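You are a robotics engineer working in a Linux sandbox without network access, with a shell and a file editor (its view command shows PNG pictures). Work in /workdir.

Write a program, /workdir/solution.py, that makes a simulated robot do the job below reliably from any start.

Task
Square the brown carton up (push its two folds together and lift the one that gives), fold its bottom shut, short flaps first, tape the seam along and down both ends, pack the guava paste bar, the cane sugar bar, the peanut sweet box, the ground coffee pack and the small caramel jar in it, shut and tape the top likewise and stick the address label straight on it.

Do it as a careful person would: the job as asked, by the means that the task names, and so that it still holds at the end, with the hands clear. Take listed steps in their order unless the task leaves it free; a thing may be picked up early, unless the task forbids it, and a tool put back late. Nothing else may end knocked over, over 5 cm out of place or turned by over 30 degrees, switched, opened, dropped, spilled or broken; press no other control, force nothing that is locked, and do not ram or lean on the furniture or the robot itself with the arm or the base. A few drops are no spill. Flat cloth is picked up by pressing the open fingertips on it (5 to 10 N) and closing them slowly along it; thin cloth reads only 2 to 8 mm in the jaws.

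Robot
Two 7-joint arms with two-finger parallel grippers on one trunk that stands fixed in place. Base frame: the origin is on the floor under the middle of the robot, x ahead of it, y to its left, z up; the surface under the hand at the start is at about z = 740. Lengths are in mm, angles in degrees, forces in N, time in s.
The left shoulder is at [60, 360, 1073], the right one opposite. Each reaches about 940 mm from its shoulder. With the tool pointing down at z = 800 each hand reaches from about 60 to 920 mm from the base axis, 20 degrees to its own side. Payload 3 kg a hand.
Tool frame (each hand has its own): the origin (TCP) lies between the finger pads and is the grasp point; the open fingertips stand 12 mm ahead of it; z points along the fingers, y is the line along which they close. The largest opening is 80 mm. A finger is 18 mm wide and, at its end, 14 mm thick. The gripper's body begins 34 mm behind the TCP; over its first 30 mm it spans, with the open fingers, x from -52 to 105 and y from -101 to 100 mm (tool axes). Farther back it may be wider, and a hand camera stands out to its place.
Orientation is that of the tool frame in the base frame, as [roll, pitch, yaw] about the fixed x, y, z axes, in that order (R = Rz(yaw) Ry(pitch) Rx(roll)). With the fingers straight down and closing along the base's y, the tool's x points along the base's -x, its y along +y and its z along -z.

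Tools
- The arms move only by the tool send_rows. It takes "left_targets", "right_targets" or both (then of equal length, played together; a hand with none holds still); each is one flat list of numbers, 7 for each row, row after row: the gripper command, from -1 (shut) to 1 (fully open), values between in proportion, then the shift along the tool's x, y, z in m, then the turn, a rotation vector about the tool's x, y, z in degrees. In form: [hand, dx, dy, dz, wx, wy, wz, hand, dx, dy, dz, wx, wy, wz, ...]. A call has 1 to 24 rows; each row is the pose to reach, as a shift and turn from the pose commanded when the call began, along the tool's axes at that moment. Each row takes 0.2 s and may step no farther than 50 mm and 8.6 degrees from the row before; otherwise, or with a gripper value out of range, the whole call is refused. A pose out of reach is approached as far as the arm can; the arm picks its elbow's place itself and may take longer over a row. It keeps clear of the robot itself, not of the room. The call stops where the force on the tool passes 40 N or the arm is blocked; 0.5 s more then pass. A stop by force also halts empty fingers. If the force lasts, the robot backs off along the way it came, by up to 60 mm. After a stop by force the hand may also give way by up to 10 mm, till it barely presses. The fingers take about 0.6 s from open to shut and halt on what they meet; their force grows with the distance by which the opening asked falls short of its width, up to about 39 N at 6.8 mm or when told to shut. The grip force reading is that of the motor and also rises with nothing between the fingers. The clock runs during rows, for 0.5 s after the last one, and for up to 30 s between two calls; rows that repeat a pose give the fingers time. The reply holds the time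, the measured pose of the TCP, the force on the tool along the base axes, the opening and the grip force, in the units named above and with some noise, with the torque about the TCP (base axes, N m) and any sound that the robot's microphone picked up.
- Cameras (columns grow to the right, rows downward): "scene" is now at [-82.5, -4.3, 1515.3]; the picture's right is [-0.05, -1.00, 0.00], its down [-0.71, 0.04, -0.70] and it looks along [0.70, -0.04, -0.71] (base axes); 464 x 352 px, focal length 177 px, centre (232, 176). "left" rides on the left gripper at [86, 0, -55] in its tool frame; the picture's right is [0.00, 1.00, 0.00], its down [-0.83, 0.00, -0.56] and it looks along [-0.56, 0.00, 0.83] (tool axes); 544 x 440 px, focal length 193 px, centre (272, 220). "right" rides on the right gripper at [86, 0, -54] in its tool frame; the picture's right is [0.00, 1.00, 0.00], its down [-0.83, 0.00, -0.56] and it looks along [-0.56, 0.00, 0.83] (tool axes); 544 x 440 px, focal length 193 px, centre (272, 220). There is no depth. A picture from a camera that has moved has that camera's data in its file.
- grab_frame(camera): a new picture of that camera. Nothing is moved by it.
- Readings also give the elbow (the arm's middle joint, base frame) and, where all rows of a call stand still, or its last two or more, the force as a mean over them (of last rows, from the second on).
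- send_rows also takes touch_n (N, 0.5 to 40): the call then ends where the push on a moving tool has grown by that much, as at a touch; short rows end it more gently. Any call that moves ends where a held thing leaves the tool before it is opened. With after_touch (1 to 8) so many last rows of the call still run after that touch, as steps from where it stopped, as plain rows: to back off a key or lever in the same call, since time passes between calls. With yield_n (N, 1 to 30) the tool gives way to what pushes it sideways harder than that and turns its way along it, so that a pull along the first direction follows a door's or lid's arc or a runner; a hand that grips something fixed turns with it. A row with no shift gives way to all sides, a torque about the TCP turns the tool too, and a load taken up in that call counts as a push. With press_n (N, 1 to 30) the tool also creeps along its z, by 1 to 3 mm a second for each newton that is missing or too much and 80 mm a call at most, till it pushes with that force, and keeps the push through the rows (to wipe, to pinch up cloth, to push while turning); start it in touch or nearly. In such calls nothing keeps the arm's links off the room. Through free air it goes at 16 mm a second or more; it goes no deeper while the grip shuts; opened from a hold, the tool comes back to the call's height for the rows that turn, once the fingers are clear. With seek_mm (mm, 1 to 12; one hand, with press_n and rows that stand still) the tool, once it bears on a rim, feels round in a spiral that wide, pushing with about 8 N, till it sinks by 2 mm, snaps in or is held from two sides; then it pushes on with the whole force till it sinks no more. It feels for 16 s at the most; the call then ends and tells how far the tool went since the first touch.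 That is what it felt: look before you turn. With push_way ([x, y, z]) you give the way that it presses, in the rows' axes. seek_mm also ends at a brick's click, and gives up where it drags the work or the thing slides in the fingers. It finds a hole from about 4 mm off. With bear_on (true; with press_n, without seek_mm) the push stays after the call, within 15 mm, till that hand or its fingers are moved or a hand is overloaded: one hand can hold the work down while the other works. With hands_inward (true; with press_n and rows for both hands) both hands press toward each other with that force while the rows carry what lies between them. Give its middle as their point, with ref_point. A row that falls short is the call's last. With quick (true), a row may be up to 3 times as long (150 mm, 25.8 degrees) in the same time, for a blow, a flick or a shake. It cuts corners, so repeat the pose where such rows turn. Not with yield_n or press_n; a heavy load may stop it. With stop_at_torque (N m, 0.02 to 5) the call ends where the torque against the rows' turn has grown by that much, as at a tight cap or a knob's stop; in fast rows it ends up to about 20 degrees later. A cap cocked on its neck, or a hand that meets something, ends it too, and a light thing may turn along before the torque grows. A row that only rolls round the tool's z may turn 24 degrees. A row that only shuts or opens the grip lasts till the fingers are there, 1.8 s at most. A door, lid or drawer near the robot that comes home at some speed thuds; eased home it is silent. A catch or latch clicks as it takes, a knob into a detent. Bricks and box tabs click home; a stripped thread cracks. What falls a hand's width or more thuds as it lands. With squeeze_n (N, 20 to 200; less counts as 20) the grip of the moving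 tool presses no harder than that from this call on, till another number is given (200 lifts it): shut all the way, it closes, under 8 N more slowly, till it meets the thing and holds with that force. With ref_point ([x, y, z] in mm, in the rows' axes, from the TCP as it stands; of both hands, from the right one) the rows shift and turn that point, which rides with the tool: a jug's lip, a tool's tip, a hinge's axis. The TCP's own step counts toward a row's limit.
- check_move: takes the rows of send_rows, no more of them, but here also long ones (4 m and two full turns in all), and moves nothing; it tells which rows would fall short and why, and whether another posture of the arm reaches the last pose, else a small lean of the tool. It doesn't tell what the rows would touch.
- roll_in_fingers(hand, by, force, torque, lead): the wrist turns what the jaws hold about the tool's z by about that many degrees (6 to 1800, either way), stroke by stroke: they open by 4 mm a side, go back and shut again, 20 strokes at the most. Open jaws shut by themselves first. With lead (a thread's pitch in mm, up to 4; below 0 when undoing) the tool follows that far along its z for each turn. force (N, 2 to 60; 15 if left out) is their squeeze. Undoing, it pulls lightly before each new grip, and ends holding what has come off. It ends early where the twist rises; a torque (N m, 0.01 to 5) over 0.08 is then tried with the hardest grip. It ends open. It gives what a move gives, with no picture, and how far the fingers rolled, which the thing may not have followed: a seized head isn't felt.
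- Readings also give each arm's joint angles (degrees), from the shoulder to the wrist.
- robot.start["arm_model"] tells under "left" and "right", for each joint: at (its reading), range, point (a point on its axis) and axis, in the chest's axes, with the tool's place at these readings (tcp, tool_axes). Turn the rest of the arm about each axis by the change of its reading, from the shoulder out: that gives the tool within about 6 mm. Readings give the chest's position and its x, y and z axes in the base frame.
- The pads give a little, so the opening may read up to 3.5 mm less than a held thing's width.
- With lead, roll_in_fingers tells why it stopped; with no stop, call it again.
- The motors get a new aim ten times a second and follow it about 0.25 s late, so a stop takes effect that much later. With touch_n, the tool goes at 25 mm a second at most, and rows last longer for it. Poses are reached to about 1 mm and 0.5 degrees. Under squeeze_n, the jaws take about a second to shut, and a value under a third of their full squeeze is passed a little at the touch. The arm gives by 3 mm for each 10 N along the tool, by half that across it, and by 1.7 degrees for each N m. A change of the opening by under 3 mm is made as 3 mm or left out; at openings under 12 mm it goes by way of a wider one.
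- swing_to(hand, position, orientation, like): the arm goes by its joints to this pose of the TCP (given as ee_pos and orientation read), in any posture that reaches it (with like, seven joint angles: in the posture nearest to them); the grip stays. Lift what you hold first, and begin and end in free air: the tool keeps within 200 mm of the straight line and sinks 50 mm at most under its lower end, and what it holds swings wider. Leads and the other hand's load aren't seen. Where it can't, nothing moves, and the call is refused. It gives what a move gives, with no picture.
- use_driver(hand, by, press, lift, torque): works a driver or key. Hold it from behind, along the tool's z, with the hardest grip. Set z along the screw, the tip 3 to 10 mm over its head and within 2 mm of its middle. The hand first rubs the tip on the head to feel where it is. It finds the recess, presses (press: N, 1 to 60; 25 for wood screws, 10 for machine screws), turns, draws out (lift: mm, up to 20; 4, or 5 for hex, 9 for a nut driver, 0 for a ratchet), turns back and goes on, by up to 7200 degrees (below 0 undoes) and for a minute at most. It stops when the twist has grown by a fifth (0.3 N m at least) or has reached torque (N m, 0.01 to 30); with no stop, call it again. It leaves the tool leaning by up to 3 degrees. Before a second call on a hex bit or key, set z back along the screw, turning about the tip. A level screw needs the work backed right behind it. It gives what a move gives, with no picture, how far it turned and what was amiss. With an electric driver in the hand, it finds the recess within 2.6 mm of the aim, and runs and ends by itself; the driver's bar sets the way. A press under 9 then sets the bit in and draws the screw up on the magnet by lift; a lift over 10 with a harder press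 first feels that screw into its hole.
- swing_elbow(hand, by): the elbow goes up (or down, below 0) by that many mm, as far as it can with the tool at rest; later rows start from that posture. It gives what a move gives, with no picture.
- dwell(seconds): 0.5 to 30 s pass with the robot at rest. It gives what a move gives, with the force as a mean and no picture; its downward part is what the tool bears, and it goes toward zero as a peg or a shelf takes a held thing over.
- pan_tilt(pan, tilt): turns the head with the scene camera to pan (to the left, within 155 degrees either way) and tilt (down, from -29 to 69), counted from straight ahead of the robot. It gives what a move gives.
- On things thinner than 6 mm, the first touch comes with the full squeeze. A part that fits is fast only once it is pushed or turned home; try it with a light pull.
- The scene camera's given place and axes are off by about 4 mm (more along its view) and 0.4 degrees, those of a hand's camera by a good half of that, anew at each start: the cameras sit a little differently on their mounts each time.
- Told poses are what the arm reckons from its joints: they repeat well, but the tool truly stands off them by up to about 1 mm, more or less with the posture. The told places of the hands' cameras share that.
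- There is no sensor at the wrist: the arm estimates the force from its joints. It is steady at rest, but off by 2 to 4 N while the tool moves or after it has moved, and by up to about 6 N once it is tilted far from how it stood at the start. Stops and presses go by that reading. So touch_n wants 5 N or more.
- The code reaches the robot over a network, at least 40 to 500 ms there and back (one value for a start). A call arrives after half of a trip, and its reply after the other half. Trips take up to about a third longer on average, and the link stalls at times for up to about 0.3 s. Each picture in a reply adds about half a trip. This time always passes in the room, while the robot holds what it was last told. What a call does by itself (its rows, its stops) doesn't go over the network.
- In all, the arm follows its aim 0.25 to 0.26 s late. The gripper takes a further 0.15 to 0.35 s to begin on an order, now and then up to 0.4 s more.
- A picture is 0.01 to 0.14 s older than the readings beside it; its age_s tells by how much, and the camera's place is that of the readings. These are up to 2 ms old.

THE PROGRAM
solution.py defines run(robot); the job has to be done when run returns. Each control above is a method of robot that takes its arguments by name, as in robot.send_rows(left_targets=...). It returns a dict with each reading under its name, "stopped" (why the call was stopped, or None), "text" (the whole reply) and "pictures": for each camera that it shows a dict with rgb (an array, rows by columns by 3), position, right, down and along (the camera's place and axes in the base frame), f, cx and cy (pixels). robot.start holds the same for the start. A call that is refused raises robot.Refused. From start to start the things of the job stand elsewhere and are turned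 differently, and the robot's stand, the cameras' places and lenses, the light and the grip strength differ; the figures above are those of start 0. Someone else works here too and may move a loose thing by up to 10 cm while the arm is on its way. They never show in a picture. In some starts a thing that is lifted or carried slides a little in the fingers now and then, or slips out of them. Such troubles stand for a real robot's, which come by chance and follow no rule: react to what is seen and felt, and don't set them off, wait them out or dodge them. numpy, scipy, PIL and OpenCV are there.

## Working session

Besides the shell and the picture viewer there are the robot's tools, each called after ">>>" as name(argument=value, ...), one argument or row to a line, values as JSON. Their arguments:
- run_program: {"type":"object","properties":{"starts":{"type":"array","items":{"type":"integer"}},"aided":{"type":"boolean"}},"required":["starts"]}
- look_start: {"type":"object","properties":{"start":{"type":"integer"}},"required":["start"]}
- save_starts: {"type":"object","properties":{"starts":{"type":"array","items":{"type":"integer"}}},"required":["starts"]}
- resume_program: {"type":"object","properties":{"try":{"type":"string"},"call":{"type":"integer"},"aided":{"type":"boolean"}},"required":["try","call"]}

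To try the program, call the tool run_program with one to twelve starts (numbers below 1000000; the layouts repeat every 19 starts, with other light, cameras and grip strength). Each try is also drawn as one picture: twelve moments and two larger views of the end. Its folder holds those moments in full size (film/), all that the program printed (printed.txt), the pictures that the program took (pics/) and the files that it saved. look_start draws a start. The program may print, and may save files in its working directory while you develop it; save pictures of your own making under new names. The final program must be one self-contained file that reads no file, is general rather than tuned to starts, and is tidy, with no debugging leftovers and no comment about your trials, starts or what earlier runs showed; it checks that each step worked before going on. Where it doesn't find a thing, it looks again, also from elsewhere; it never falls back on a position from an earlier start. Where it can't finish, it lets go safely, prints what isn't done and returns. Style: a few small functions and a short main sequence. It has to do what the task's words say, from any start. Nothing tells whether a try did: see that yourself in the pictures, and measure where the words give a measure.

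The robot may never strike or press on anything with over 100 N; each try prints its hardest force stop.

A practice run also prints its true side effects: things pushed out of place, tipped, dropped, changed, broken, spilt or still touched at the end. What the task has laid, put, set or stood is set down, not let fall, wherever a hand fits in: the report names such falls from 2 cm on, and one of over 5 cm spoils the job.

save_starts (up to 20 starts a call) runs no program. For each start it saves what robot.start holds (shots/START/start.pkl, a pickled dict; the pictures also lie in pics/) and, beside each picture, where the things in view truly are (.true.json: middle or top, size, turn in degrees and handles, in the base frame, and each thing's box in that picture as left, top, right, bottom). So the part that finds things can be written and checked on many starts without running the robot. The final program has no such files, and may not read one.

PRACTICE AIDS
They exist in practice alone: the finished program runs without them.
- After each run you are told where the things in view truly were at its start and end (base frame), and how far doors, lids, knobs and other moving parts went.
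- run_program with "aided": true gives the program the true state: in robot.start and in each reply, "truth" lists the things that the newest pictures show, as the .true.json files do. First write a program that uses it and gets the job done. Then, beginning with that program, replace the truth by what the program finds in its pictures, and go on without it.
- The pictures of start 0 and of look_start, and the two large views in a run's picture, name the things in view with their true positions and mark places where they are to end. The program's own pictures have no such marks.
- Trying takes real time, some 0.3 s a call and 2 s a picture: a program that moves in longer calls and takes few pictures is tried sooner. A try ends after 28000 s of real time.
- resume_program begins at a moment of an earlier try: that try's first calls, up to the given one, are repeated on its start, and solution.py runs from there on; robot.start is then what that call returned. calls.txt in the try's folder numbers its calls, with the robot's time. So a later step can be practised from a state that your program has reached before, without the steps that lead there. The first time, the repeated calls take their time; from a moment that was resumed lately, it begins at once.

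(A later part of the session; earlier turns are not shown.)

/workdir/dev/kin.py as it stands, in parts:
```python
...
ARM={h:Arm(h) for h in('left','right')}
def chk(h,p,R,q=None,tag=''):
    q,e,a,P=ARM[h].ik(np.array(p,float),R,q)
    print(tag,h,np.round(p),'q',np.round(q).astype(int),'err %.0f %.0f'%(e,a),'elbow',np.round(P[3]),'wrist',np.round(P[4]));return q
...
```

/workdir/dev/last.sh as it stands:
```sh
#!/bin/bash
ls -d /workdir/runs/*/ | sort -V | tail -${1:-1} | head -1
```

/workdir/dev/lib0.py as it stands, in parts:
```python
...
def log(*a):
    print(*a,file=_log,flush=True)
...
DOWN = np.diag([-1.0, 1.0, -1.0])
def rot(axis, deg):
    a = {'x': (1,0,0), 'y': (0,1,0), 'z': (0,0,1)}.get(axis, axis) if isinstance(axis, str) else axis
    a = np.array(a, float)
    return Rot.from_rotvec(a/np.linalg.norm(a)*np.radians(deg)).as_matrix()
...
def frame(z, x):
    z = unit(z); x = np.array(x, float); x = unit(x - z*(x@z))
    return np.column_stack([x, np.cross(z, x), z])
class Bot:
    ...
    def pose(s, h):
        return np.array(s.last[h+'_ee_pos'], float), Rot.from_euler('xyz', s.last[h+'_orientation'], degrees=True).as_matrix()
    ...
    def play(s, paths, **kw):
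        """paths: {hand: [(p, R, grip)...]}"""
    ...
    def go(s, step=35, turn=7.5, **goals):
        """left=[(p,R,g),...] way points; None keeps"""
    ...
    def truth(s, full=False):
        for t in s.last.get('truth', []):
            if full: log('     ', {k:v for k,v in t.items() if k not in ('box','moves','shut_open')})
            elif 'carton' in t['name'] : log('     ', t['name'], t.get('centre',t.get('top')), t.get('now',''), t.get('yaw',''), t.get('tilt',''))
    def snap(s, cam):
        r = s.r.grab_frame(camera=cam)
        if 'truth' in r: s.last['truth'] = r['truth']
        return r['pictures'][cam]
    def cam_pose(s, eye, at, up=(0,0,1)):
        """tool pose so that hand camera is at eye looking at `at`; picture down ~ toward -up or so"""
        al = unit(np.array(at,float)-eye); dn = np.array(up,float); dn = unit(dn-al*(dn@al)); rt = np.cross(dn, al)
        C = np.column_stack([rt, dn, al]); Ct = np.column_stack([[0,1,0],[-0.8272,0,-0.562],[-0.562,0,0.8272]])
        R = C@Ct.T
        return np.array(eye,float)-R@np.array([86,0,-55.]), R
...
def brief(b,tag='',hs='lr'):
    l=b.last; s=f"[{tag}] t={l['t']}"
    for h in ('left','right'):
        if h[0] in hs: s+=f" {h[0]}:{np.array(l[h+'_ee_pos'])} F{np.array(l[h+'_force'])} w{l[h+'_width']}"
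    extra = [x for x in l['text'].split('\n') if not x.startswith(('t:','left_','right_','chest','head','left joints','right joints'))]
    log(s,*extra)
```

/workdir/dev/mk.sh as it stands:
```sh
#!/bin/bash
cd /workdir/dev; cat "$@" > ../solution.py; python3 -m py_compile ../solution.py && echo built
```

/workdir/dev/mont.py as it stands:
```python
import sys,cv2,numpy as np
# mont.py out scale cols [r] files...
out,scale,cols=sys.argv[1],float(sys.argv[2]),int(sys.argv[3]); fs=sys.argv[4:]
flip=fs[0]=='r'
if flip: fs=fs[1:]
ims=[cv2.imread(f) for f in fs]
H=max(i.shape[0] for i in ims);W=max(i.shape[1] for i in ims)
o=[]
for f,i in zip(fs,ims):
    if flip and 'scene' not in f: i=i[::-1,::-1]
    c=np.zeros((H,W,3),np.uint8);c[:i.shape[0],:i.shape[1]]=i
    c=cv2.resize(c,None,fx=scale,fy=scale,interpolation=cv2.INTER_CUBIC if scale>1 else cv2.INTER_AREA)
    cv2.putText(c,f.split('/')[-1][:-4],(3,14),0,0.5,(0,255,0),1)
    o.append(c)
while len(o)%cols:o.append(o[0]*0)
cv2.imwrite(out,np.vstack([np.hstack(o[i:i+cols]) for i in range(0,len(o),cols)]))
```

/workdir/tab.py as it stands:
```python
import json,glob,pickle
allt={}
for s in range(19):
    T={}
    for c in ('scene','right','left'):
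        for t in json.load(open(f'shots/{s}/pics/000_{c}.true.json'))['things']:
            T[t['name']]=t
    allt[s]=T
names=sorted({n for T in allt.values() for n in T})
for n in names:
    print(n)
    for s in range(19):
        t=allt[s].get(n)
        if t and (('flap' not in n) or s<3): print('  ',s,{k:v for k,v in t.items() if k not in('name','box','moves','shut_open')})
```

View /workdir/runs/011_start17/film.png

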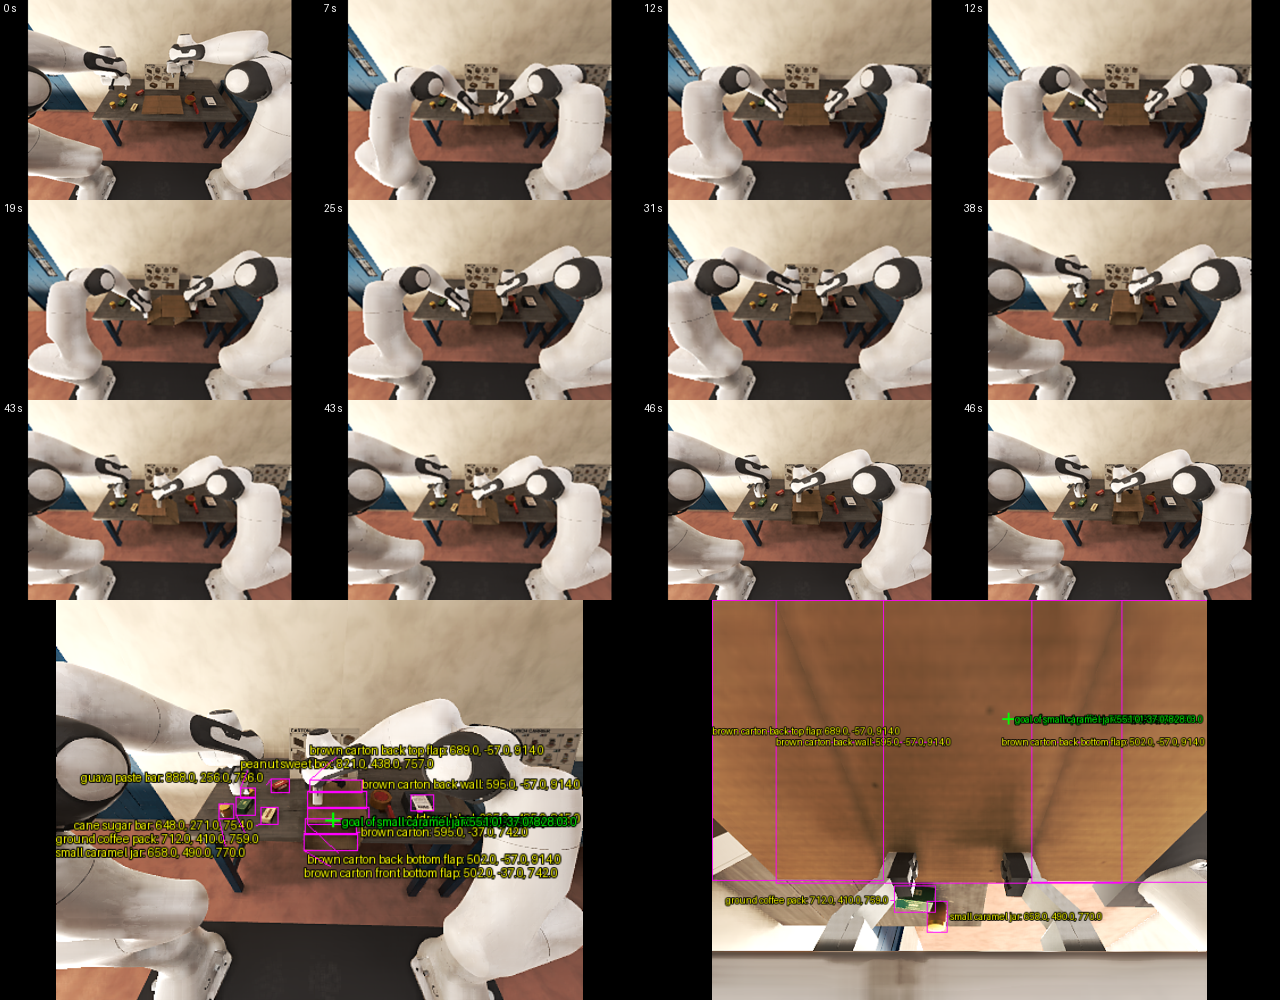

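```bash
cd /workdir; cat runs/011_start17/calls.txt | cut -c1-150; cat runs/011_start17/log.txt | cut -c1-260; ls start0/pics
```

```text
1 3.4 s send_rows
2 4.4 s send_rows
3 6.9 s send_rows
4 8.3 s send_rows
5 12.2 s send_rows
6 14.1 s send_rows
7 16.6 s send_rows
8 18.5 s send_rows
9 21.1 s send_rows
10 22.2 s send_rows
11 24.9 s send_rows
12 28.2 s send_rows
13 30.6 s send_rows
14 32.5 s send_rows
15 34.9 s send_rows
16 37.7 s send_rows
17 40.6 s send_rows
18 42.9 s send_rows
19 44.1 s send_rows
20 45.3 s send_rows
21 45.5 s grab_frame
[squeeze] t=14.1 l:[587.9 167.1 754.1] F[-2.1 25.   3.6] w50.0 r:[ 586.8 -260.5  754. ] F[  0.3 -20.    0.1] w50.2
       bbf=0 btf=0 bw=178 fbf=0.2 ftf=0 lbf=0 ltf=0 lw=2 inside [543.0, 38.0, 828.0] yaw -90.0 tilt 
[arc20] t=16.6 l:[587.  152.2 754. ] F[ 1.4 13.9  2.4] w50.0 r:[ 586.4 -267.   806. ] F[-0.9 -7.6  1.5] w50.0
       bbf=0 btf=0 bw=159.6 fbf=0.2 ftf=0 lbf=0 ltf=0 lw=20.4 inside [542.0, 22.0, 828.0] yaw -90.0 tilt 
[arc45] t=18.5 l:[587.1 134.6 753.6] F[ 1.3 19.9  2.9] w50.0 r:[ 587.2 -253.8  860.5] F[ -1.7 -11.    7.4] w50.0
       bbf=0 btf=0 bw=138.2 fbf=0.2 ftf=0 lbf=0 ltf=0 lw=41.8 inside [542.0, 4.0, 828.0] yaw -90.0 tilt 
[arc88] t=21.1 l:[591.1 139.7 761.8] F[-1.5 27.9 19.9] w50.0 r:[ 588.  -179.4  905.2] F[  3.1 -14.8  13.9] w50.2
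       bbf=0 btf=0 bw=99.8 fbf=0.2 ftf=0.1 lbf=0 ltf=0 lw=80.3 inside [545.0, -18.0, 828.0] yaw -90.0 tilt 
[bear] t=24.9 l:[592.4 141.5 762.1] F[1.  7.1 3. ] w50.0 r:[ 590.1 -180.6  904.7] F[-2.5 -3.7 12.2] w50.2 stops so far: 1, the hardest at 45 N
       bbf=0 btf=0 bw=100 fbf=0.3 ftf=0.2 lbf=0 ltf=0 lw=80 inside [546.0, -19.0, 828.0] yaw -90.0 tilt 
[ltop] t=28.2 l:[590.5  50.4 941.6] F[0.8 1.  1.6] w50.0 r:[ 590.3 -179.3  905. ] F[ 1.2 -1.1 11.2] w50.2 stops so far: 1, the hardest at 45 N
       bbf=0 btf=0 bw=99.7 fbf=0.3 ftf=0.2 lbf=0 ltf=0 lw=80.3 inside [546.0, -19.0, 828.0] yaw -90.0 tilt 
[bear] t=30.6 l:[590.8  49.1 927.4] F[-0.7  0.7  9.6] w50.0 r:[ 590.4 -179.8  904.9] F[ 1.5 -2.1 11.2] w50.2 stops so far: 1, the hardest at 45 N
       bbf=0 btf=0 bw=99.9 fbf=0.3 ftf=0.2 lbf=0 ltf=0 lw=80.1 inside [547.0, -18.0, 828.0] yaw -90.0 tilt 
[rtop] t=32.5 l:[590.9  48.1 927.3] F[ 0.  -1.4 11.3] w50.2 r:[ 585.5 -117.7  926.7] F[-2.8  0.   8.9] w50.2 stops so far: 1, the hardest at 45 N
       bbf=0 btf=0 bw=100.4 fbf=0.3 ftf=0.2 lbf=0 ltf=0 lw=79.6 inside [547.0, -18.0, 828.0] yaw -90.0 tilt 
[bear] t=34.9 l:[590.9  47.6 927.2] F[ 0.3 -1.6 11.3] w50.0 r:[ 585.5 -118.2  926.6] F[-2.1 -0.4 10.7] w50.2 stops so far: 1, the hardest at 45 N
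       bbf=0 btf=0 bw=100.6 fbf=0.3 ftf=0.2 lbf=0 ltf=0 lw=79.4 inside [547.0, -18.0, 828.0] yaw -90.0 tilt 
[120] t=40.6 r:[586.6 -25.9 898.6] F[2.5 2.5 1.9] w50.0 stops so far: 1, the hardest at 45 N
       bbf=0 btf=0 bw=54.8 fbf=0.3 ftf=0.2 lbf=0 ltf=0 lw=125.2 inside [548.0, -55.0, 829.0] yaw -90.0 tilt 
[147] t=42.9 r:[591.2  16.5 879.7] F[0.4 4.1 4.1] w50.0 stops so far: 2, the hardest at 51 N stopped in row 8 (right hand): the force on the tool passed its limit at 51 N (the readings are from after the stop); the commanded pose is now the measured one
       bbf=0 btf=0 bw=45 fbf=0.3 ftf=0.2 lbf=0 ltf=0 lw=135 inside [551.0, -40.0, 828.0] yaw -90.0 tilt 
[back] t=44.1 r:[593.1  21.4 879.6] F[0.  1.1 3.4] w50.0 stops so far: 3, the hardest at 51 N stopped in row 3 (right hand): the force on the tool passed its limit at 45 N (the readings are from after the stop); the commanded pose is now the measured one
       bbf=0 btf=0 bw=45 fbf=0.4 ftf=0.2 lbf=0 ltf=0 lw=135 inside [551.0, -37.0, 828.0] yaw -90.0 tilt 
       bbf=0 btf=0 bw=88.3 fbf=0.4 ftf=0.2 lbf=0 ltf=0 lw=91.7 inside [551.0, -37.0, 828.0] yaw -90.0 tilt 
      {'name': 'brown carton', 'centre': [595.0, -37.0, 742.0], 'size': [240.0, 101.0, 4.0], 'yaw': -90.0, 'tilt': 0, 'foot_top_z': [740.0, 743.0]}
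      {'name': 'guava paste bar', 'centre': [888.0, 256.0, 756.0], 'size': [95.0, 48.0, 32.0], 'yaw': 135.0, 'tilt': 0, 'foot_top_z': [740.0, 772.0]}
      {'name': 'brown carton inside', 'top': [551.0, -37.0, 828.0], 'size': [228.0, 158.0], 'yaw': -90.0}
      {'name': 'cane sugar bar', 'centre': [648.0, 271.0, 754.0], 'size': [85.0, 50.0, 28.0], 'yaw': -12.0, 'tilt': 0, 'foot_top_z': [740.0, 768.0]}
      {'name': 'peanut sweet box', 'centre': [821.0, 438.0, 757.0], 'size': [90.0, 45.0, 34.0], 'yaw': -116.0, 'tilt': 0, 'foot_top_z': [740.0, 774.0]}
      {'name': 'ground coffee pack', 'centre': [712.0, 410.0, 759.0], 'size': [95.0, 52.0, 38.0], 'yaw': -14.0, 'tilt': 0, 'foot_top_z': [740.0, 778.0]}
      {'name': 'small caramel jar', 'centre': [658.0, 490.0, 770.0], 'size': [52.0, 52.0, 60.0], 'yaw': -168.0, 'tilt': 0, 'foot_top_z': [740.0, 800.0]}
      {'name': 'address label', 'centre': [695.0, -485.0, 815.0], 'size': [76.0, 114.0, 0.0], 'yaw': -90.0, 'tilt': 0, 'foot_top_z': [814.0, 816.0]}
      {'name': 'brown carton back wall', 'centre': [595.0, -49.0, 915.0], 'axis': [-1.0, 0.0, 0.0], 'pivot': [595.0, -169.0, 913.0], 'now': 94.1}
      {'name': 'brown carton back bottom flap', 'centre': [502.0, -49.0, 915.0], 'handles': [[467.0, -87.0, 915.0]], 'axis': [0.0, -1.0, 0.0], 'pivot': [545.0, -49.0, 915.0], 'now': 0.0}
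      {'name': 'brown carton back top flap', 'centre': [689.0, -49.0, 915.0], 'handles': [[724.0, -49.0, 915.0]], 'axis': [0.0, 1.0, 0.0], 'pivot': [646.0, -49.0, 915.0], 'now': 0.0}
      {'name': 'brown carton left wall', 'centre': [596.0, 79.0, 829.0], 'axis': [-1.0, 0.0, 0.0], 'pivot': [596.0, 71.0, 913.0], 'now': 85.9}
      {'name': 'brown carton left bottom flap', 'centre': [506.0, 79.0, 829.0], 'handles': [[471.0, 77.0, 856.0]], 'axis': [0.0, -0.07, 1.0], 'pivot': [549.0, 79.0, 829.0], 'now': 0.0}
      {'name': 'brown carton left top flap', 'centre': [686.0, 79.0, 829.0], 'handles': [[720.0, 79.0, 829.0]], 'axis': [0.0, 0.07, -1.0], 'pivot': [642.0, 79.0, 829.0], 'now': 0.0}
      {'name': 'brown carton front bottom flap', 'centre': [502.0, -37.0, 742.0], 'handles': [[467.0, 2.0, 742.0]], 'axis': [0.0, 1.0, 0.0], 'pivot': [545.0, -37.0, 742.0], 'now': 0.4}
      {'name': 'brown carton front top flap', 'centre': [689.0, -37.0, 742.0], 'handles': [[724.0, -37.0, 742.0]], 'axis': [0.0, -1.0, 0.0], 'pivot': [646.0, -37.0, 742.0], 'now': 0.2}
000_left.json
000_left.png
000_right.json
000_right.png
000_scene.json
000_scene.png
```

View /workdir/start0/pics/000_scene.png

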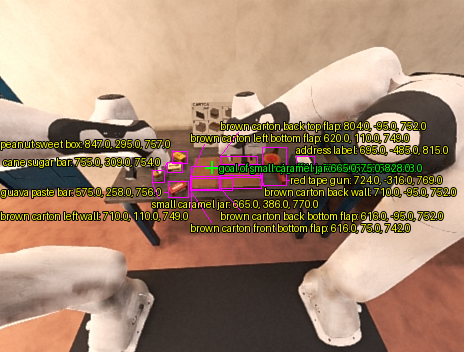

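```bash
cd /workdir/dev; cat > /tmp/k1.py <<'E'
import sys; sys.path.insert(0,'/workdir/dev')
from kin import *
print(np.degrees(ARM['right'].rng))
for y in (-120,-40,120):
  for zz,xx in (((1,0,0),(0,-1,0)),((1,0,0),(0,1,0))):
    chk('right',(480,y,915),frame(zz,xx),tag=str(xx))
    chk('left',(480,y,915),frame(zz,xx),tag=str(xx))
print()
# gun: tool z=+y ; a direction tilt g (handle leaning to +x for g>0)
for sgn in (1,-1):
  q=None
  for yc in (-110,140):
    for (x,z,g) in ((780,790,20),(780,940,20),(640,940,0),(510,940,-30),(510,790,-60)):
        a=np.array([-np.sin(np.radians(g)),0,-np.cos(np.radians(g))])
        p=np.array([x,yc,z])-190*a
        q=chk('right',p,frame((0,1,0),sgn*a),q,tag=f'{sgn} {g}')
E
python /tmp/k1.py
```

```text
[[-164.  164.]
 [ -99.   99.]
 [-164.  164.]
 [   6.  174.]
 [-164.  164.]
 [ -33.  179.]
 [-209.  119.]]
(0, -1, 0) right [ 480 -120  915] q [  18   15   27  156 -136   87   78] err 0 0 elbow [ 193. -277. 1360.] wrist [ 273. -139. 1001.]
(0, -1, 0) left [ 480 -120  915] q [136  93 -65 128  84 -11 113] err 54 11 elbow [-114.   88. 1022.] wrist [239. -17. 885.]
(0, 1, 0) right [ 480 -120  915] q [-44 -95 114 134 152  -8  48] err 29 10 elbow [-110.  -87. 1014.] wrist [259. -21. 896.]
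(0, 1, 0) left [ 480 -120  915] q [  43   34   22  121 -120   88   61] err 0 0 elbow [ 215.  172. 1290.] wrist [273. -77. 992.]
(0, -1, 0) right [480 -40 915] q [  27   21   27  146 -129   88   72] err 0 0 elbow [ 205. -245. 1342.] wrist [273. -67. 999.]
(0, -1, 0) left [480 -40 915] q [122  91 -59 113 115 -29  80] err 0 0 elbow [ -47.   55. 1027.] wrist [273. -55. 828.]
(0, 1, 0) right [480 -40 915] q [123  86 -54 135  83 -32 117] err 2 1 elbow [ -58.  -57. 1047.] wrist [272. -77. 836.]
(0, 1, 0) left [480 -40 915] q [  35   27   25  134 -124   88   67] err 0 0 elbow [ 213.  209. 1319.] wrist [273.  -5. 996.]
(0, -1, 0) right [480 120 915] q [  43   34   22  121 -120   88   61] err 0 0 elbow [ 215. -172. 1290.] wrist [273.  77. 992.]
(0, -1, 0) left [480 120 915] q [-47 -81 108 134 155  -7  32] err 44 17 elbow [ -97.   74. 1095.] wrist [264.  -1. 959.]
(0, 1, 0) right [480 120 915] q [136  93 -65 128  84 -11 113] err 54 11 elbow [-113.  -88. 1023.] wrist [239.  17. 885.]
(0, 1, 0) left [480 120 915] q [  18   15   27  156 -136   87   78] err 0 0 elbow [ 193.  277. 1360.] wrist [ 273.  139. 1001.]

1 20 right [ 845. -110.  969.] q [ -9  73  30  46  64  77 -94] err 0 0 elbow [ 386. -369. 1094.] wrist [ 765. -317. 1005.]
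1 20 right [ 845. -110. 1119.] q [-10  60  31  50  66  76 -85] err 0 0 elbow [ 372. -374. 1168.] wrist [ 760. -317. 1141.]
1 0 right [ 640. -110. 1130.] q [ -33   19   43  114   85   76 -128] err 0 0 elbow [ 226. -402. 1351.] wrist [ 571. -317. 1184.]
1 -30 right [ 415. -110. 1105.] q [ -38  -26   43  157  104  101 -166] err 0 0 elbow [  30. -265. 1384.] wrist [ 354. -317. 1167.]
1 -60 right [ 345. -110.  885.] q [ -40  -32   48  170  101   98 -187] err 125 21 elbow [   6. -235. 1370.] wrist [ 291. -326. 1115.]
1 20 right [845. 140. 969.] q [ 11  82  44  33  55  54 -89] err 37 3 elbow [ 364. -243. 1056.] wrist [ 716.  -76. 1005.]
1 20 right [ 845.  140. 1119.] q [  5  87  90  33   0  49 -67] err 31 3 elbow [ 366. -248. 1091.] wrist [ 718.  -75. 1111.]
1 0 right [ 640.  140. 1130.] q [-25  86  93 101  -4  14 -82] err 0 0 elbow [ 380. -419. 1098.] wrist [ 553.  -67. 1118.]
1 -30 right [ 415.  140. 1105.] q [-32  82  88 140 -17 -19 -98] err 0 0 elbow [ 370. -456. 1112.] wrist [ 333.  -67. 1072.]
1 -60 right [345. 140. 885.] q [ -23   98   58  133  -59  -32 -116] err 0 0 elbow [ 370. -416.  987.] wrist [273. -67. 836.]
-1 20 right [ 845. -110.  969.] q [-5 72 21 46 72 80 85] err 0 0 elbow [ 386. -360. 1097.] wrist [ 765. -317. 1006.]
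-1 20 right [ 845. -110. 1119.] q [-7 59 22 50 73 79 94] err 0 0 elbow [ 371. -364. 1171.] wrist [ 760. -317. 1143.]
-1 0 right [ 640. -110. 1130.] q [-22  17  30 114  88  80  52] err 0 0 elbow [ 223. -382. 1355.] wrist [ 571. -317. 1185.]
-1 -30 right [ 415. -110. 1105.] q [-24 -21  31 156 101  95  13] err 0 0 elbow [  33. -301. 1393.] wrist [ 355. -317. 1169.]
-1 -60 right [ 345. -110.  885.] q [-28  21  34 158  94  78 -57] err 0 0 elbow [ 239. -403. 1342.] wrist [ 341. -317.  973.]
-1 20 right [845. 140. 969.] q [10 76 36 42 67 54 85] err 43 4 elbow [ 369. -256. 1085.] wrist [ 712.  -78. 1014.]
-1 20 right [ 845.  140. 1119.] q [ 11  73  46  32  50  54 103] err 32 3 elbow [ 362. -241. 1110.] wrist [ 717.  -75. 1129.]
-1 0 right [ 640.  140. 1130.] q [-16  45  63  95  78  39  53] err 0 0 elbow [ 319. -356. 1271.] wrist [ 570.  -67. 1183.]
-1 -30 right [ 415.  140. 1105.] q [-39  32  90 130 115  35  -9] err 0 0 elbow [ 243. -401. 1340.] wrist [ 383.  -67. 1187.]
-1 -60 right [345. 140. 885.] q [ -9  45  53 134 123  53 -68] err 0 0 elbow [ 327. -333. 1260.] wrist [357. -67. 972.]
```

```bash
cd /workdir; python tab.py 2>/dev/null | sed -n '/red tape gun/,+19p' | cut -c1-200; cat > dev/t1.py <<'E'
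def V(*a): return np.array(a,float)
def cs(d): return np.cos(np.radians(d)),np.sin(np.radians(d))
def T(b,name):
    return next(t for t in b.last['truth'] if t['name']==name)
ROLLER=V(-186,-31,0)
def gunpose(p,g):
    c,s=cs(g); R=frame((0,1,0),(s,0,c))
    return V(*p)-R@ROLLER,R
def pick_gun(b,h,yaw):
    R=rot('z',yaw)@DOWN; p=V(*h)-50*R[:,0]
    b.go(right=[(p+(0,0,120),R,.3),(p,)]); b.go(right=(p,R,-1)); b.play({'right':[(p,R,-1)]*4})
    b.go(right=(p+(0,0,250),)); brief(b,'gun','r')
def look(b,eye,at,up=(0,0,-1)):
    p,R=b.cam_pose(V(*eye),at,up); b.go(left=(p,R)); b.snap('left')
def run(robot):
    b=Bot(robot); g=T(b,'red tape gun'); log(g)
    pick_gun(b,g['handles'][0],g['yaw'])
    y=-95
    b.go(right=gunpose((800,y,860),0)); b.snap('right')
    look(b,(720,170,900),(720,y,790))
    b.go(right=gunpose((800,y,775),0)); brief(b,'above','r')
    b.go(right=gunpose((800,y,750),0),touch_n=6,step=4); brief(b,'touch','r'); b.snap('left')
    z=(b.pose('right')[0]+b.pose('right')[1]@ROLLER)[2]; log(z)
    b.go(right=gunpose((800,y,z-4),0)); brief(b,'press','r')
    for x in (770,720,670):
        b.go(right=gunpose((x,y,z-4),0),step=10); brief(b,'roll','r'); log(b.last['right_wrist_torque']); b.snap('left')
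    b.truth(True)
    for g in (15,30,40,45,50):
        b.go(right=gunpose((670,y,z-4),g),turn=4); brief(b,'tilt%d'%g,'r'); log(b.last['right_wrist_torque']); b.snap('left')
    b.go(right=gunpose((670,y,z+60),50),step=10); brief(b,'lift','r'); b.snap('left'); b.snap('scene'); b.truth(True)
E
cd dev; ./mk.sh lib0.py t1.py
```

```text
red tape gun
   0 {'centre': [724.0, -316.0, 769.0], 'size': [307.0, 125.0, 58.0], 'yaw': 2.0, 'tilt': 0, 'foot_top_z': [740.0, 798.0], 'handles': [[631.0, -337.0, 769.0]]}
   1 {'centre': [803.0, -305.0, 769.0], 'size': [307.0, 125.0, 58.0], 'yaw': -5.0, 'tilt': 0, 'foot_top_z': [740.0, 798.0], 'handles': [[708.0, -313.0, 769.0]]}
   3 {'centre': [724.0, -366.0, 769.0], 'size': [307.0, 125.0, 58.0], 'yaw': 2.0, 'tilt': 0, 'foot_top_z': [740.0, 798.0], 'handles': [[631.0, -387.0, 769.0]]}
   4 {'centre': [724.0, -216.0, 769.0], 'size': [307.0, 125.0, 58.0], 'yaw': 2.0, 'tilt': 0, 'foot_top_z': [740.0, 798.0], 'handles': [[631.0, -237.0, 769.0]]}
   5 {'centre': [766.0, -328.0, 769.0], 'size': [307.0, 125.0, 58.0], 'yaw': -9.0, 'tilt': 0, 'foot_top_z': [740.0, 798.0], 'handles': [[671.0, -330.0, 769.0]]}
   6 {'centre': [739.0, -374.0, 769.0], 'size': [307.0, 125.0, 58.0], 'yaw': 0.0, 'tilt': 0, 'foot_top_z': [740.0, 798.0], 'handles': [[646.0, -390.0, 769.0]]}
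   7 {'centre': [751.0, -200.0, 769.0], 'size': [307.0, 125.0, 58.0], 'yaw': -8.0, 'tilt': 0, 'foot_top_z': [740.0, 798.0], 'handles': [[656.0, -204.0, 769.0]]}
   8 {'centre': [803.0, -317.0, 769.0], 'size': [307.0, 125.0, 58.0], 'yaw': 2.0, 'tilt': 0, 'foot_top_z': [740.0, 798.0], 'handles': [[711.0, -337.0, 769.0]]}
   9 {'centre': [724.0, -266.0, 769.0], 'size': [307.0, 125.0, 58.0], 'yaw': 2.0, 'tilt': 0, 'foot_top_z': [740.0, 798.0], 'handles': [[631.0, -287.0, 769.0]]}
   10 {'centre': [724.0, -366.0, 769.0], 'size': [307.0, 125.0, 58.0], 'yaw': 2.0, 'tilt': 0, 'foot_top_z': [740.0, 798.0], 'handles': [[631.0, -387.0, 769.0]]}
   11 {'centre': [743.0, -320.0, 769.0], 'size': [307.0, 125.0, 58.0], 'yaw': -1.0, 'tilt': 0, 'foot_top_z': [740.0, 798.0], 'handles': [[649.0, -337.0, 769.0]]}
   13 {'centre': [724.0, -266.0, 769.0], 'size': [307.0, 125.0, 58.0], 'yaw': 2.0, 'tilt': 0, 'foot_top_z': [740.0, 798.0], 'handles': [[631.0, -287.0, 769.0]]}
   14 {'centre': [741.0, -424.0, 769.0], 'size': [307.0, 125.0, 58.0], 'yaw': 8.0, 'tilt': 0, 'foot_top_z': [740.0, 798.0], 'handles': [[651.0, -455.0, 769.0]]}
   15 {'centre': [714.0, -205.0, 769.0], 'size': [307.0, 125.0, 58.0], 'yaw': 12.0, 'tilt': 0, 'foot_top_z': [740.0, 798.0], 'handles': [[627.0, -242.0, 769.0]]}
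   17 {'centre': [724.0, -316.0, 769.0], 'size': [307.0, 125.0, 58.0], 'yaw': 2.0, 'tilt': 0, 'foot_top_z': [740.0, 798.0], 'handles': [[631.0, -337.0, 769.0]]}
small caramel jar
   0 {'centre': [665.0, 386.0, 770.0], 'size': [52.0, 52.0, 60.0], 'yaw': -84.0, 'tilt': 0, 'foot_top_z': [740.0, 800.0]}
   1 {'centre': [581.0, 513.0, 770.0], 'size': [52.0, 52.0, 60.0], 'yaw': -90.0, 'tilt': 0, 'foot_top_z': [740.0, 800.0]}
   2 {'centre': [868.0, 136.0, 770.0], 'size': [52.0, 52.0, 60.0], 'yaw': -170.0, 'tilt': 0, 'foot_top_z': [740.0, 800.0]}
built
```

```bash
cd /workdir/dev; sed -i "s/g\['yaw'\])/g['yaw']-2)/" t1.py; ./mk.sh lib0.py t1.py
```

```text
built
```

>>> run_program(
  starts=[17],
  aided=true,
)

```text
start 17: the program ran to its end; ended at 41 s after 31 calls; force stops 1, the hardest at 40 N; side effects: yard tape gun is still touched; picture: runs/012_start17/film.png
truly, at the start (base frame, mm): guava paste bar middle [888.0, 256.0, 756.0], turned 135.0 degrees; brown carton inside top [665.0, 75.0, 828.0], turned -90.0 degrees; cane sugar bar middle [648.0, 271.0, 754.0], turned -12.0 degrees; peanut sweet box middle [821.0, 438.0, 757.0], turned -116.0 degrees; ground coffee pack middle [712.0, 410.0, 759.0], turned -14.0 degrees; small caramel jar middle [658.0, 490.0, 770.0], turned -168.0 degrees; address label middle [695.0, -485.0, 815.0], turned -90.0 degrees; brown carton back wall middle [710.0, -95.0, 752.0], turned to 178.0 degrees (shut 90.0, open 0.0); brown carton back bottom flap middle [616.0, -95.0, 752.0], turned to 0.0 degrees (shut 90.0, open 0.0); brown carton back top flap middle [804.0, -95.0, 752.0], turned to 0.0 degrees (shut 90.0, open 0.0); brown carton left bottom flap middle [620.0, 110.0, 749.0], turned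 to 0.0 degrees (shut 90.0, open 0.0); red tape gun middle [724.0, -316.0, 769.0], turned 2.0 degrees; brown carton front bottom flap middle [616.0, 75.0, 742.0], turned to 0.0 degrees (shut 90.0, open 0.0); brown carton left wall middle [710.0, 110.0, 749.0], turned to 2.0 degrees (shut 90.0, open 0.0); brown carton front top flap middle [804.0, 75.0, 742.0], turned to 0.0 degrees (shut 90.0, open 0.0)
truly, at the end (base frame, mm): guava paste bar middle [888.0, 256.0, 756.0], turned 135.0 degrees; brown carton inside top [665.0, 75.0, 828.0], turned -90.0 degrees; cane sugar bar middle [648.0, 271.0, 754.0], turned -12.0 degrees; peanut sweet box middle [821.0, 438.0, 757.0], turned -116.0 degrees; ground coffee pack middle [713.0, 411.0, 759.0], turned -14.0 degrees; small caramel jar middle [658.0, 490.0, 770.0], turned -168.0 degrees; address label middle [695.0, -485.0, 815.0], turned -90.0 degrees; red tape gun middle [809.0, -82.0, 858.0], turned 178.0 degrees; brown carton left wall middle [710.0, 110.0, 749.0], turned to 2.0 degrees (shut 90.0, open 0.0); brown carton left top flap middle [800.0, 110.0, 749.0], turned to 0.0 degrees (shut 90.0, open 0.0); brown carton left bottom flap middle [620.0, 110.0, 749.0], turned to 0.0 degrees (shut 90.0, open 0.0); brown carton front top flap middle [804.0, 75.0, 742.0], turned to 0.0 degrees (shut 90.0, open 0.0); brown carton front bottom flap middle [616.0, 75.0, 742.0], turned to -0.0 degrees (shut 90.0, open 0.0); brown carton back top flap middle [804.0, -95.0, 751.0], turned to 0.4 degrees (shut 90.0, open 0.0); brown carton back wall middle [710.0, -95.0, 752.0], turned to 178.0 degrees (shut 90.0, open 0.0); brown carton back bottom flap middle [616.0, -95.0, 752.0], turned to 0.0 degrees (shut 90.0, open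 0.0)
truly, parts that move: brown carton back wall turns from 90 (shut) to 0 (open) degrees: 178 at the start, 178 to 178 on the way, 178 at the end; brown carton back bottom flap turns from 90 (shut) to 0 (open) degrees: 0 at the start, 0 to 0 on the way, 0 at the end; brown carton back top flap turns from 90 (shut) to 0 (open) degrees: 0 at the start, 0 to 0.4 on the way, 0.4 at the end; brown carton left bottom flap turns from 90 (shut) to 0 (open) degrees: 0 at the start, 0 to 0 on the way, 0 at the end; brown carton front bottom flap turns from 90 (shut) to 0 (open) degrees: 0 at the start, 0 to 0 on the way, -0 at the end; brown carton left wall turns from 90 (shut) to 0 (open) degrees: 2 at the start, 2 to 2 on the way, 2 at the end; brown carton front top flap turns from 90 (shut) to 0 (open) degrees: 0 at the start, 0 to 0 on the way, 0 at the end; brown carton left top flap turns from 90 (shut) to 0 (open) degrees: 0 at the start, 0 to 0 on the way, 0 at the end
```

```bash
cd /workdir/dev; D=$(./last.sh); cut -c1-250 $D/log.txt | grep -v "'name'"; grep -o "'name': '[^']*'" $D/log.txt | sort | uniq -c; ls $D/pics/*.png | tr '\n' ' '; python mont.py /tmp/m.png 0.8 3 $(ls $D/pics/*left.png | tail -n +2)
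```

```text
[gun] t=9.0 r:[ 682.2 -336.9 1018.7] F[ 0.   1.  -4.4] w21.9 stops so far: 1, the hardest at 40 N
[above] t=19.6 r:[832.  -95.4 960.5] F[-0.1 -0.7 -4.4] w21.9 stops so far: 2, the hardest at 40 N
[touch] t=21.6 r:[831.2 -95.6 946.1] F[-0.5  0.  -1.8] w21.9 stops so far: 2, the hardest at 40 N stopped in row 6 (right hand): the force on the tool changed by as much as was asked; the commanded pose now lies on the row's line, as far along as the
760.3077705927606
[press] t=22.9 r:[831.9 -95.  946.1] F[-0.7 -1.2  3.5] w21.9 stops so far: 2, the hardest at 40 N
[roll] t=24.3 r:[802.1 -94.4 946.4] F[ 1.1 -0.5  7.2] w21.9 stops so far: 2, the hardest at 40 N
[-0.12, -0.11, 0.16]
[roll] t=26.4 r:[752.1 -94.7 946.5] F[ 1.5 -1.5  7.4] w21.9 stops so far: 2, the hardest at 40 N
[-0.32, 0.06, 0.34]
[roll] t=28.5 r:[702.6 -94.2 946.4] F[1.3 0.3 8.4] w21.9 stops so far: 2, the hardest at 40 N
[-0.27, 0.05, 0.09]
[tilt15] t=30.5 r:[748.2 -94.8 930. ] F[-1.6 -0.5  3.8] w21.9 stops so far: 2, the hardest at 40 N
[-0.34, 0.52, 0.24]
[tilt30] t=32.4 r:[790.1 -94.2 902.8] F[-2.6 -0.1  0.5] w22.1 stops so far: 2, the hardest at 40 N
[-0.13, 0.27, 0.0]
[tilt40] t=34.4 r:[814.  -95.1 881.8] F[-1.8 -1.3  5.4] w21.9 stops so far: 2, the hardest at 40 N
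[-0.48, -0.07, 0.15]
[tilt45] t=35.9 r:[826.  -95.5 878.5] F[-1.4 -2.2 22.1] w22.1 stops so far: 2, the hardest at 40 N
[-0.51, 0.46, 0.27]
[tilt50] t=37.6 r:[837.7 -95.9 872.3] F[ 5.5 -2.  30.9] w22.7 stops so far: 2, the hardest at 40 N
[-0.08, 0.36, 0.16]
[lift] t=39.9 r:[827.3 -93.  895.4] F[ 0.5 -0.1 -3.2] w21.9 stops so far: 2, the hardest at 40 N
      2 'name': 'address label'
      2 'name': 'brown carton back bottom flap'
      2 'name': 'brown carton back top flap'
      2 'name': 'brown carton back wall'
      2 'name': 'brown carton front bottom flap'
      2 'name': 'brown carton front top flap'
      2 'name': 'brown carton inside'
      2 'name': 'brown carton left bottom flap'
      2 'name': 'brown carton left top flap'
      2 'name': 'brown carton left wall'
      2 'name': 'cane sugar bar'
      2 'name': 'ground coffee pack'
      1 'name': 'guava paste bar'
      1 'name': 'leaflet'
      2 'name': 'peanut sweet box'
      3 'name': 'red tape gun'
      2 'name': 'small caramel jar'
/workdir/runs/012_start17//pics/000_left.png /workdir/runs/012_start17//pics/000_right.png /workdir/runs/012_start17//pics/000_scene.png /workdir/runs/012_start17//pics/008_right.png /workdir/runs/012_start17//pics/010_left.png /workdir/runs/012_start17//pics/014_left.png /workdir/runs/012_start17//pics/017_left.png /workdir/runs/012_start17//pics/020_left.png /workdir/runs/012_start17//pics/022_left.png /workdir/runs/012_start17//pics/024_left.png /workdir/runs/012_start17//pics/027_left.png /workdir/runs/012_start17//pics/029_left.png /workdir/runs/012_start17//pics/031_left.png /workdir/runs/012_start17//pics/034_left.png /workdir/runs/012_start17//pics/036_left.png /workdir/runs/012_start17//pics/037_scene.png 
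```

View /tmp/m.png

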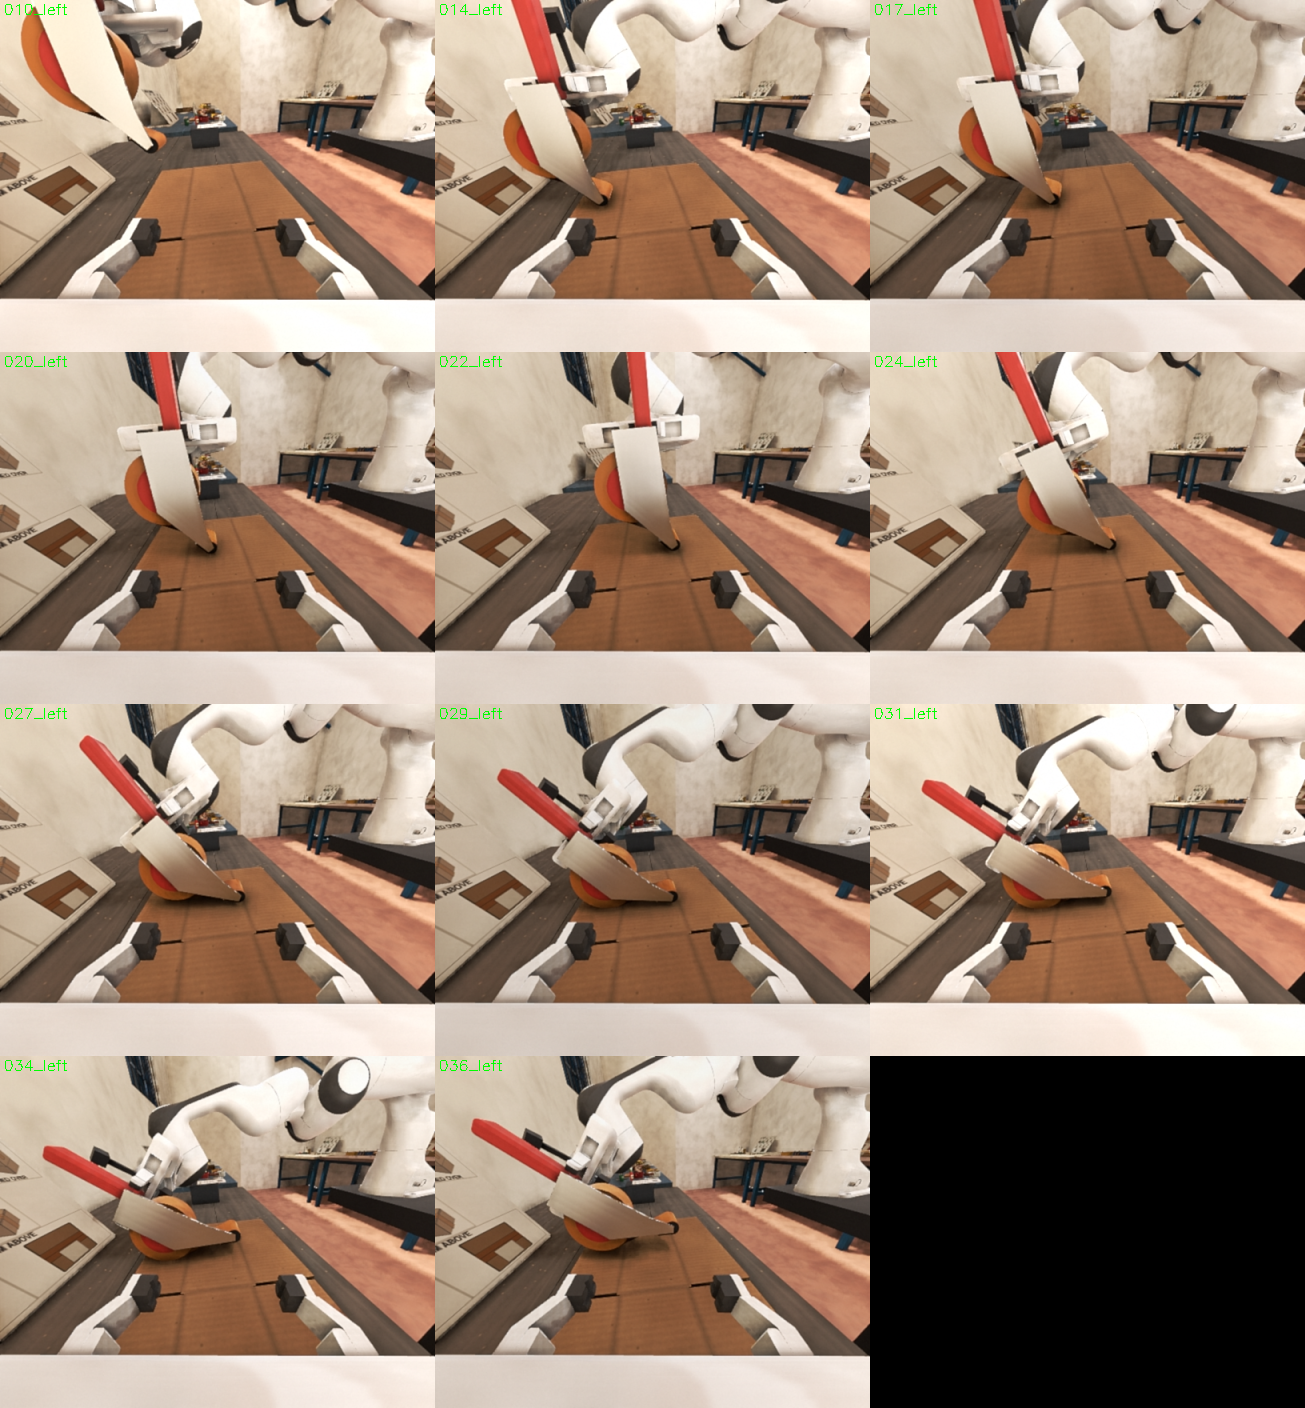

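```bash
cd /workdir/dev; D=$(./last.sh); cat $D/calls.txt | head -12; python - <<E
import cv2,numpy as np
a=[cv2.resize(cv2.imread("$D/pics/%s.png"%n)[120:320,170:400],None,fx=2.8,fy=2.8,interpolation=cv2.INTER_CUBIC) for n in ('010_left','022_left','029_left','036_left')]
cv2.imwrite('/tmp/m.png',np.vstack([np.hstack(a[:2]),np.hstack(a[2:])]))
E
```

```text
1 3.5 s send_rows
2 4.9 s send_rows
3 6.5 s send_rows
4 9.0 s send_rows
5 13.1 s send_rows
6 13.4 s grab_frame
7 17.8 s send_rows
8 18.0 s grab_frame
9 19.6 s send_rows
10 21.6 s send_rows
11 21.9 s grab_frame
12 22.9 s send_rows
```

View /tmp/m.png

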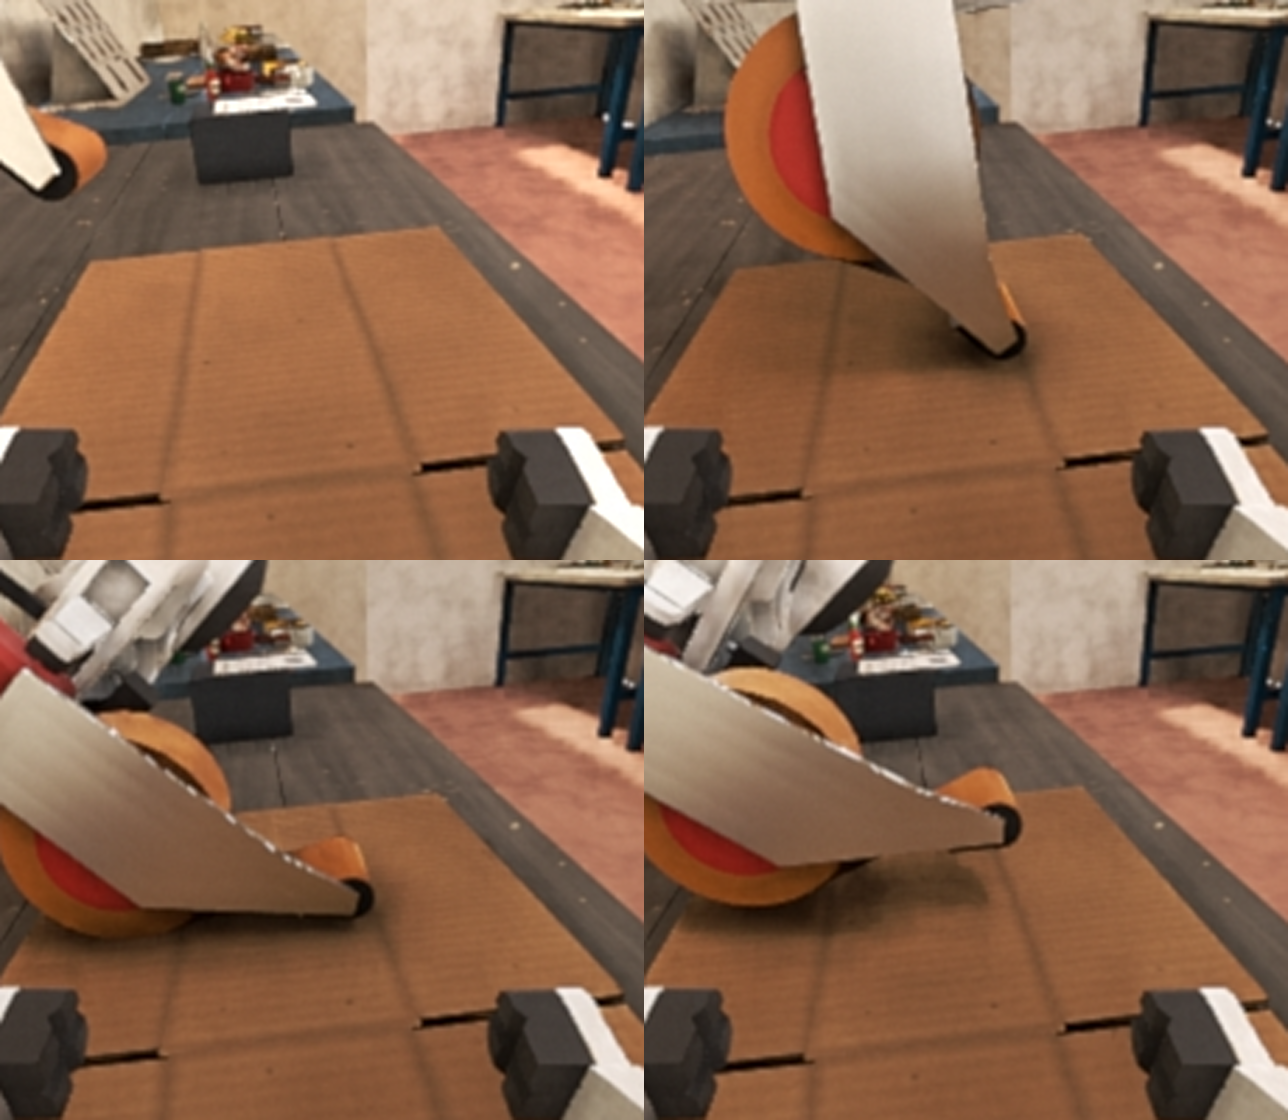

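View /workdir/runs/012_start17/pics/008_right.png

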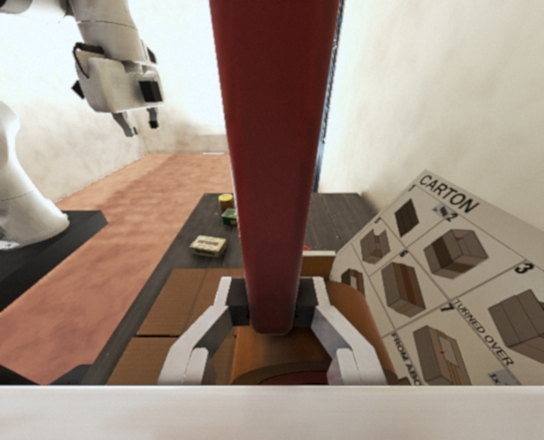

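```bash
cd /workdir/dev; sed -i '/^def run/,$d' t1.py; cat > t2.py <<'E'
def run(robot):
    b=Bot(robot)
    P=V(620,-20,1020)
    b.go(right=gunpose(P,0))
    for g in (0,-60,60):
        b.go(right=gunpose(P,g))
        for e in ((0,135,0),(0,110,-70),(-90,90,-40),(90,90,-40)):
            look(b,P+e,P); brief(b,'v%d'%g)
        look(b,P+(0,160,0),P)
E
./mk.sh lib0.py t1.py t2.py
```

```text
built
```

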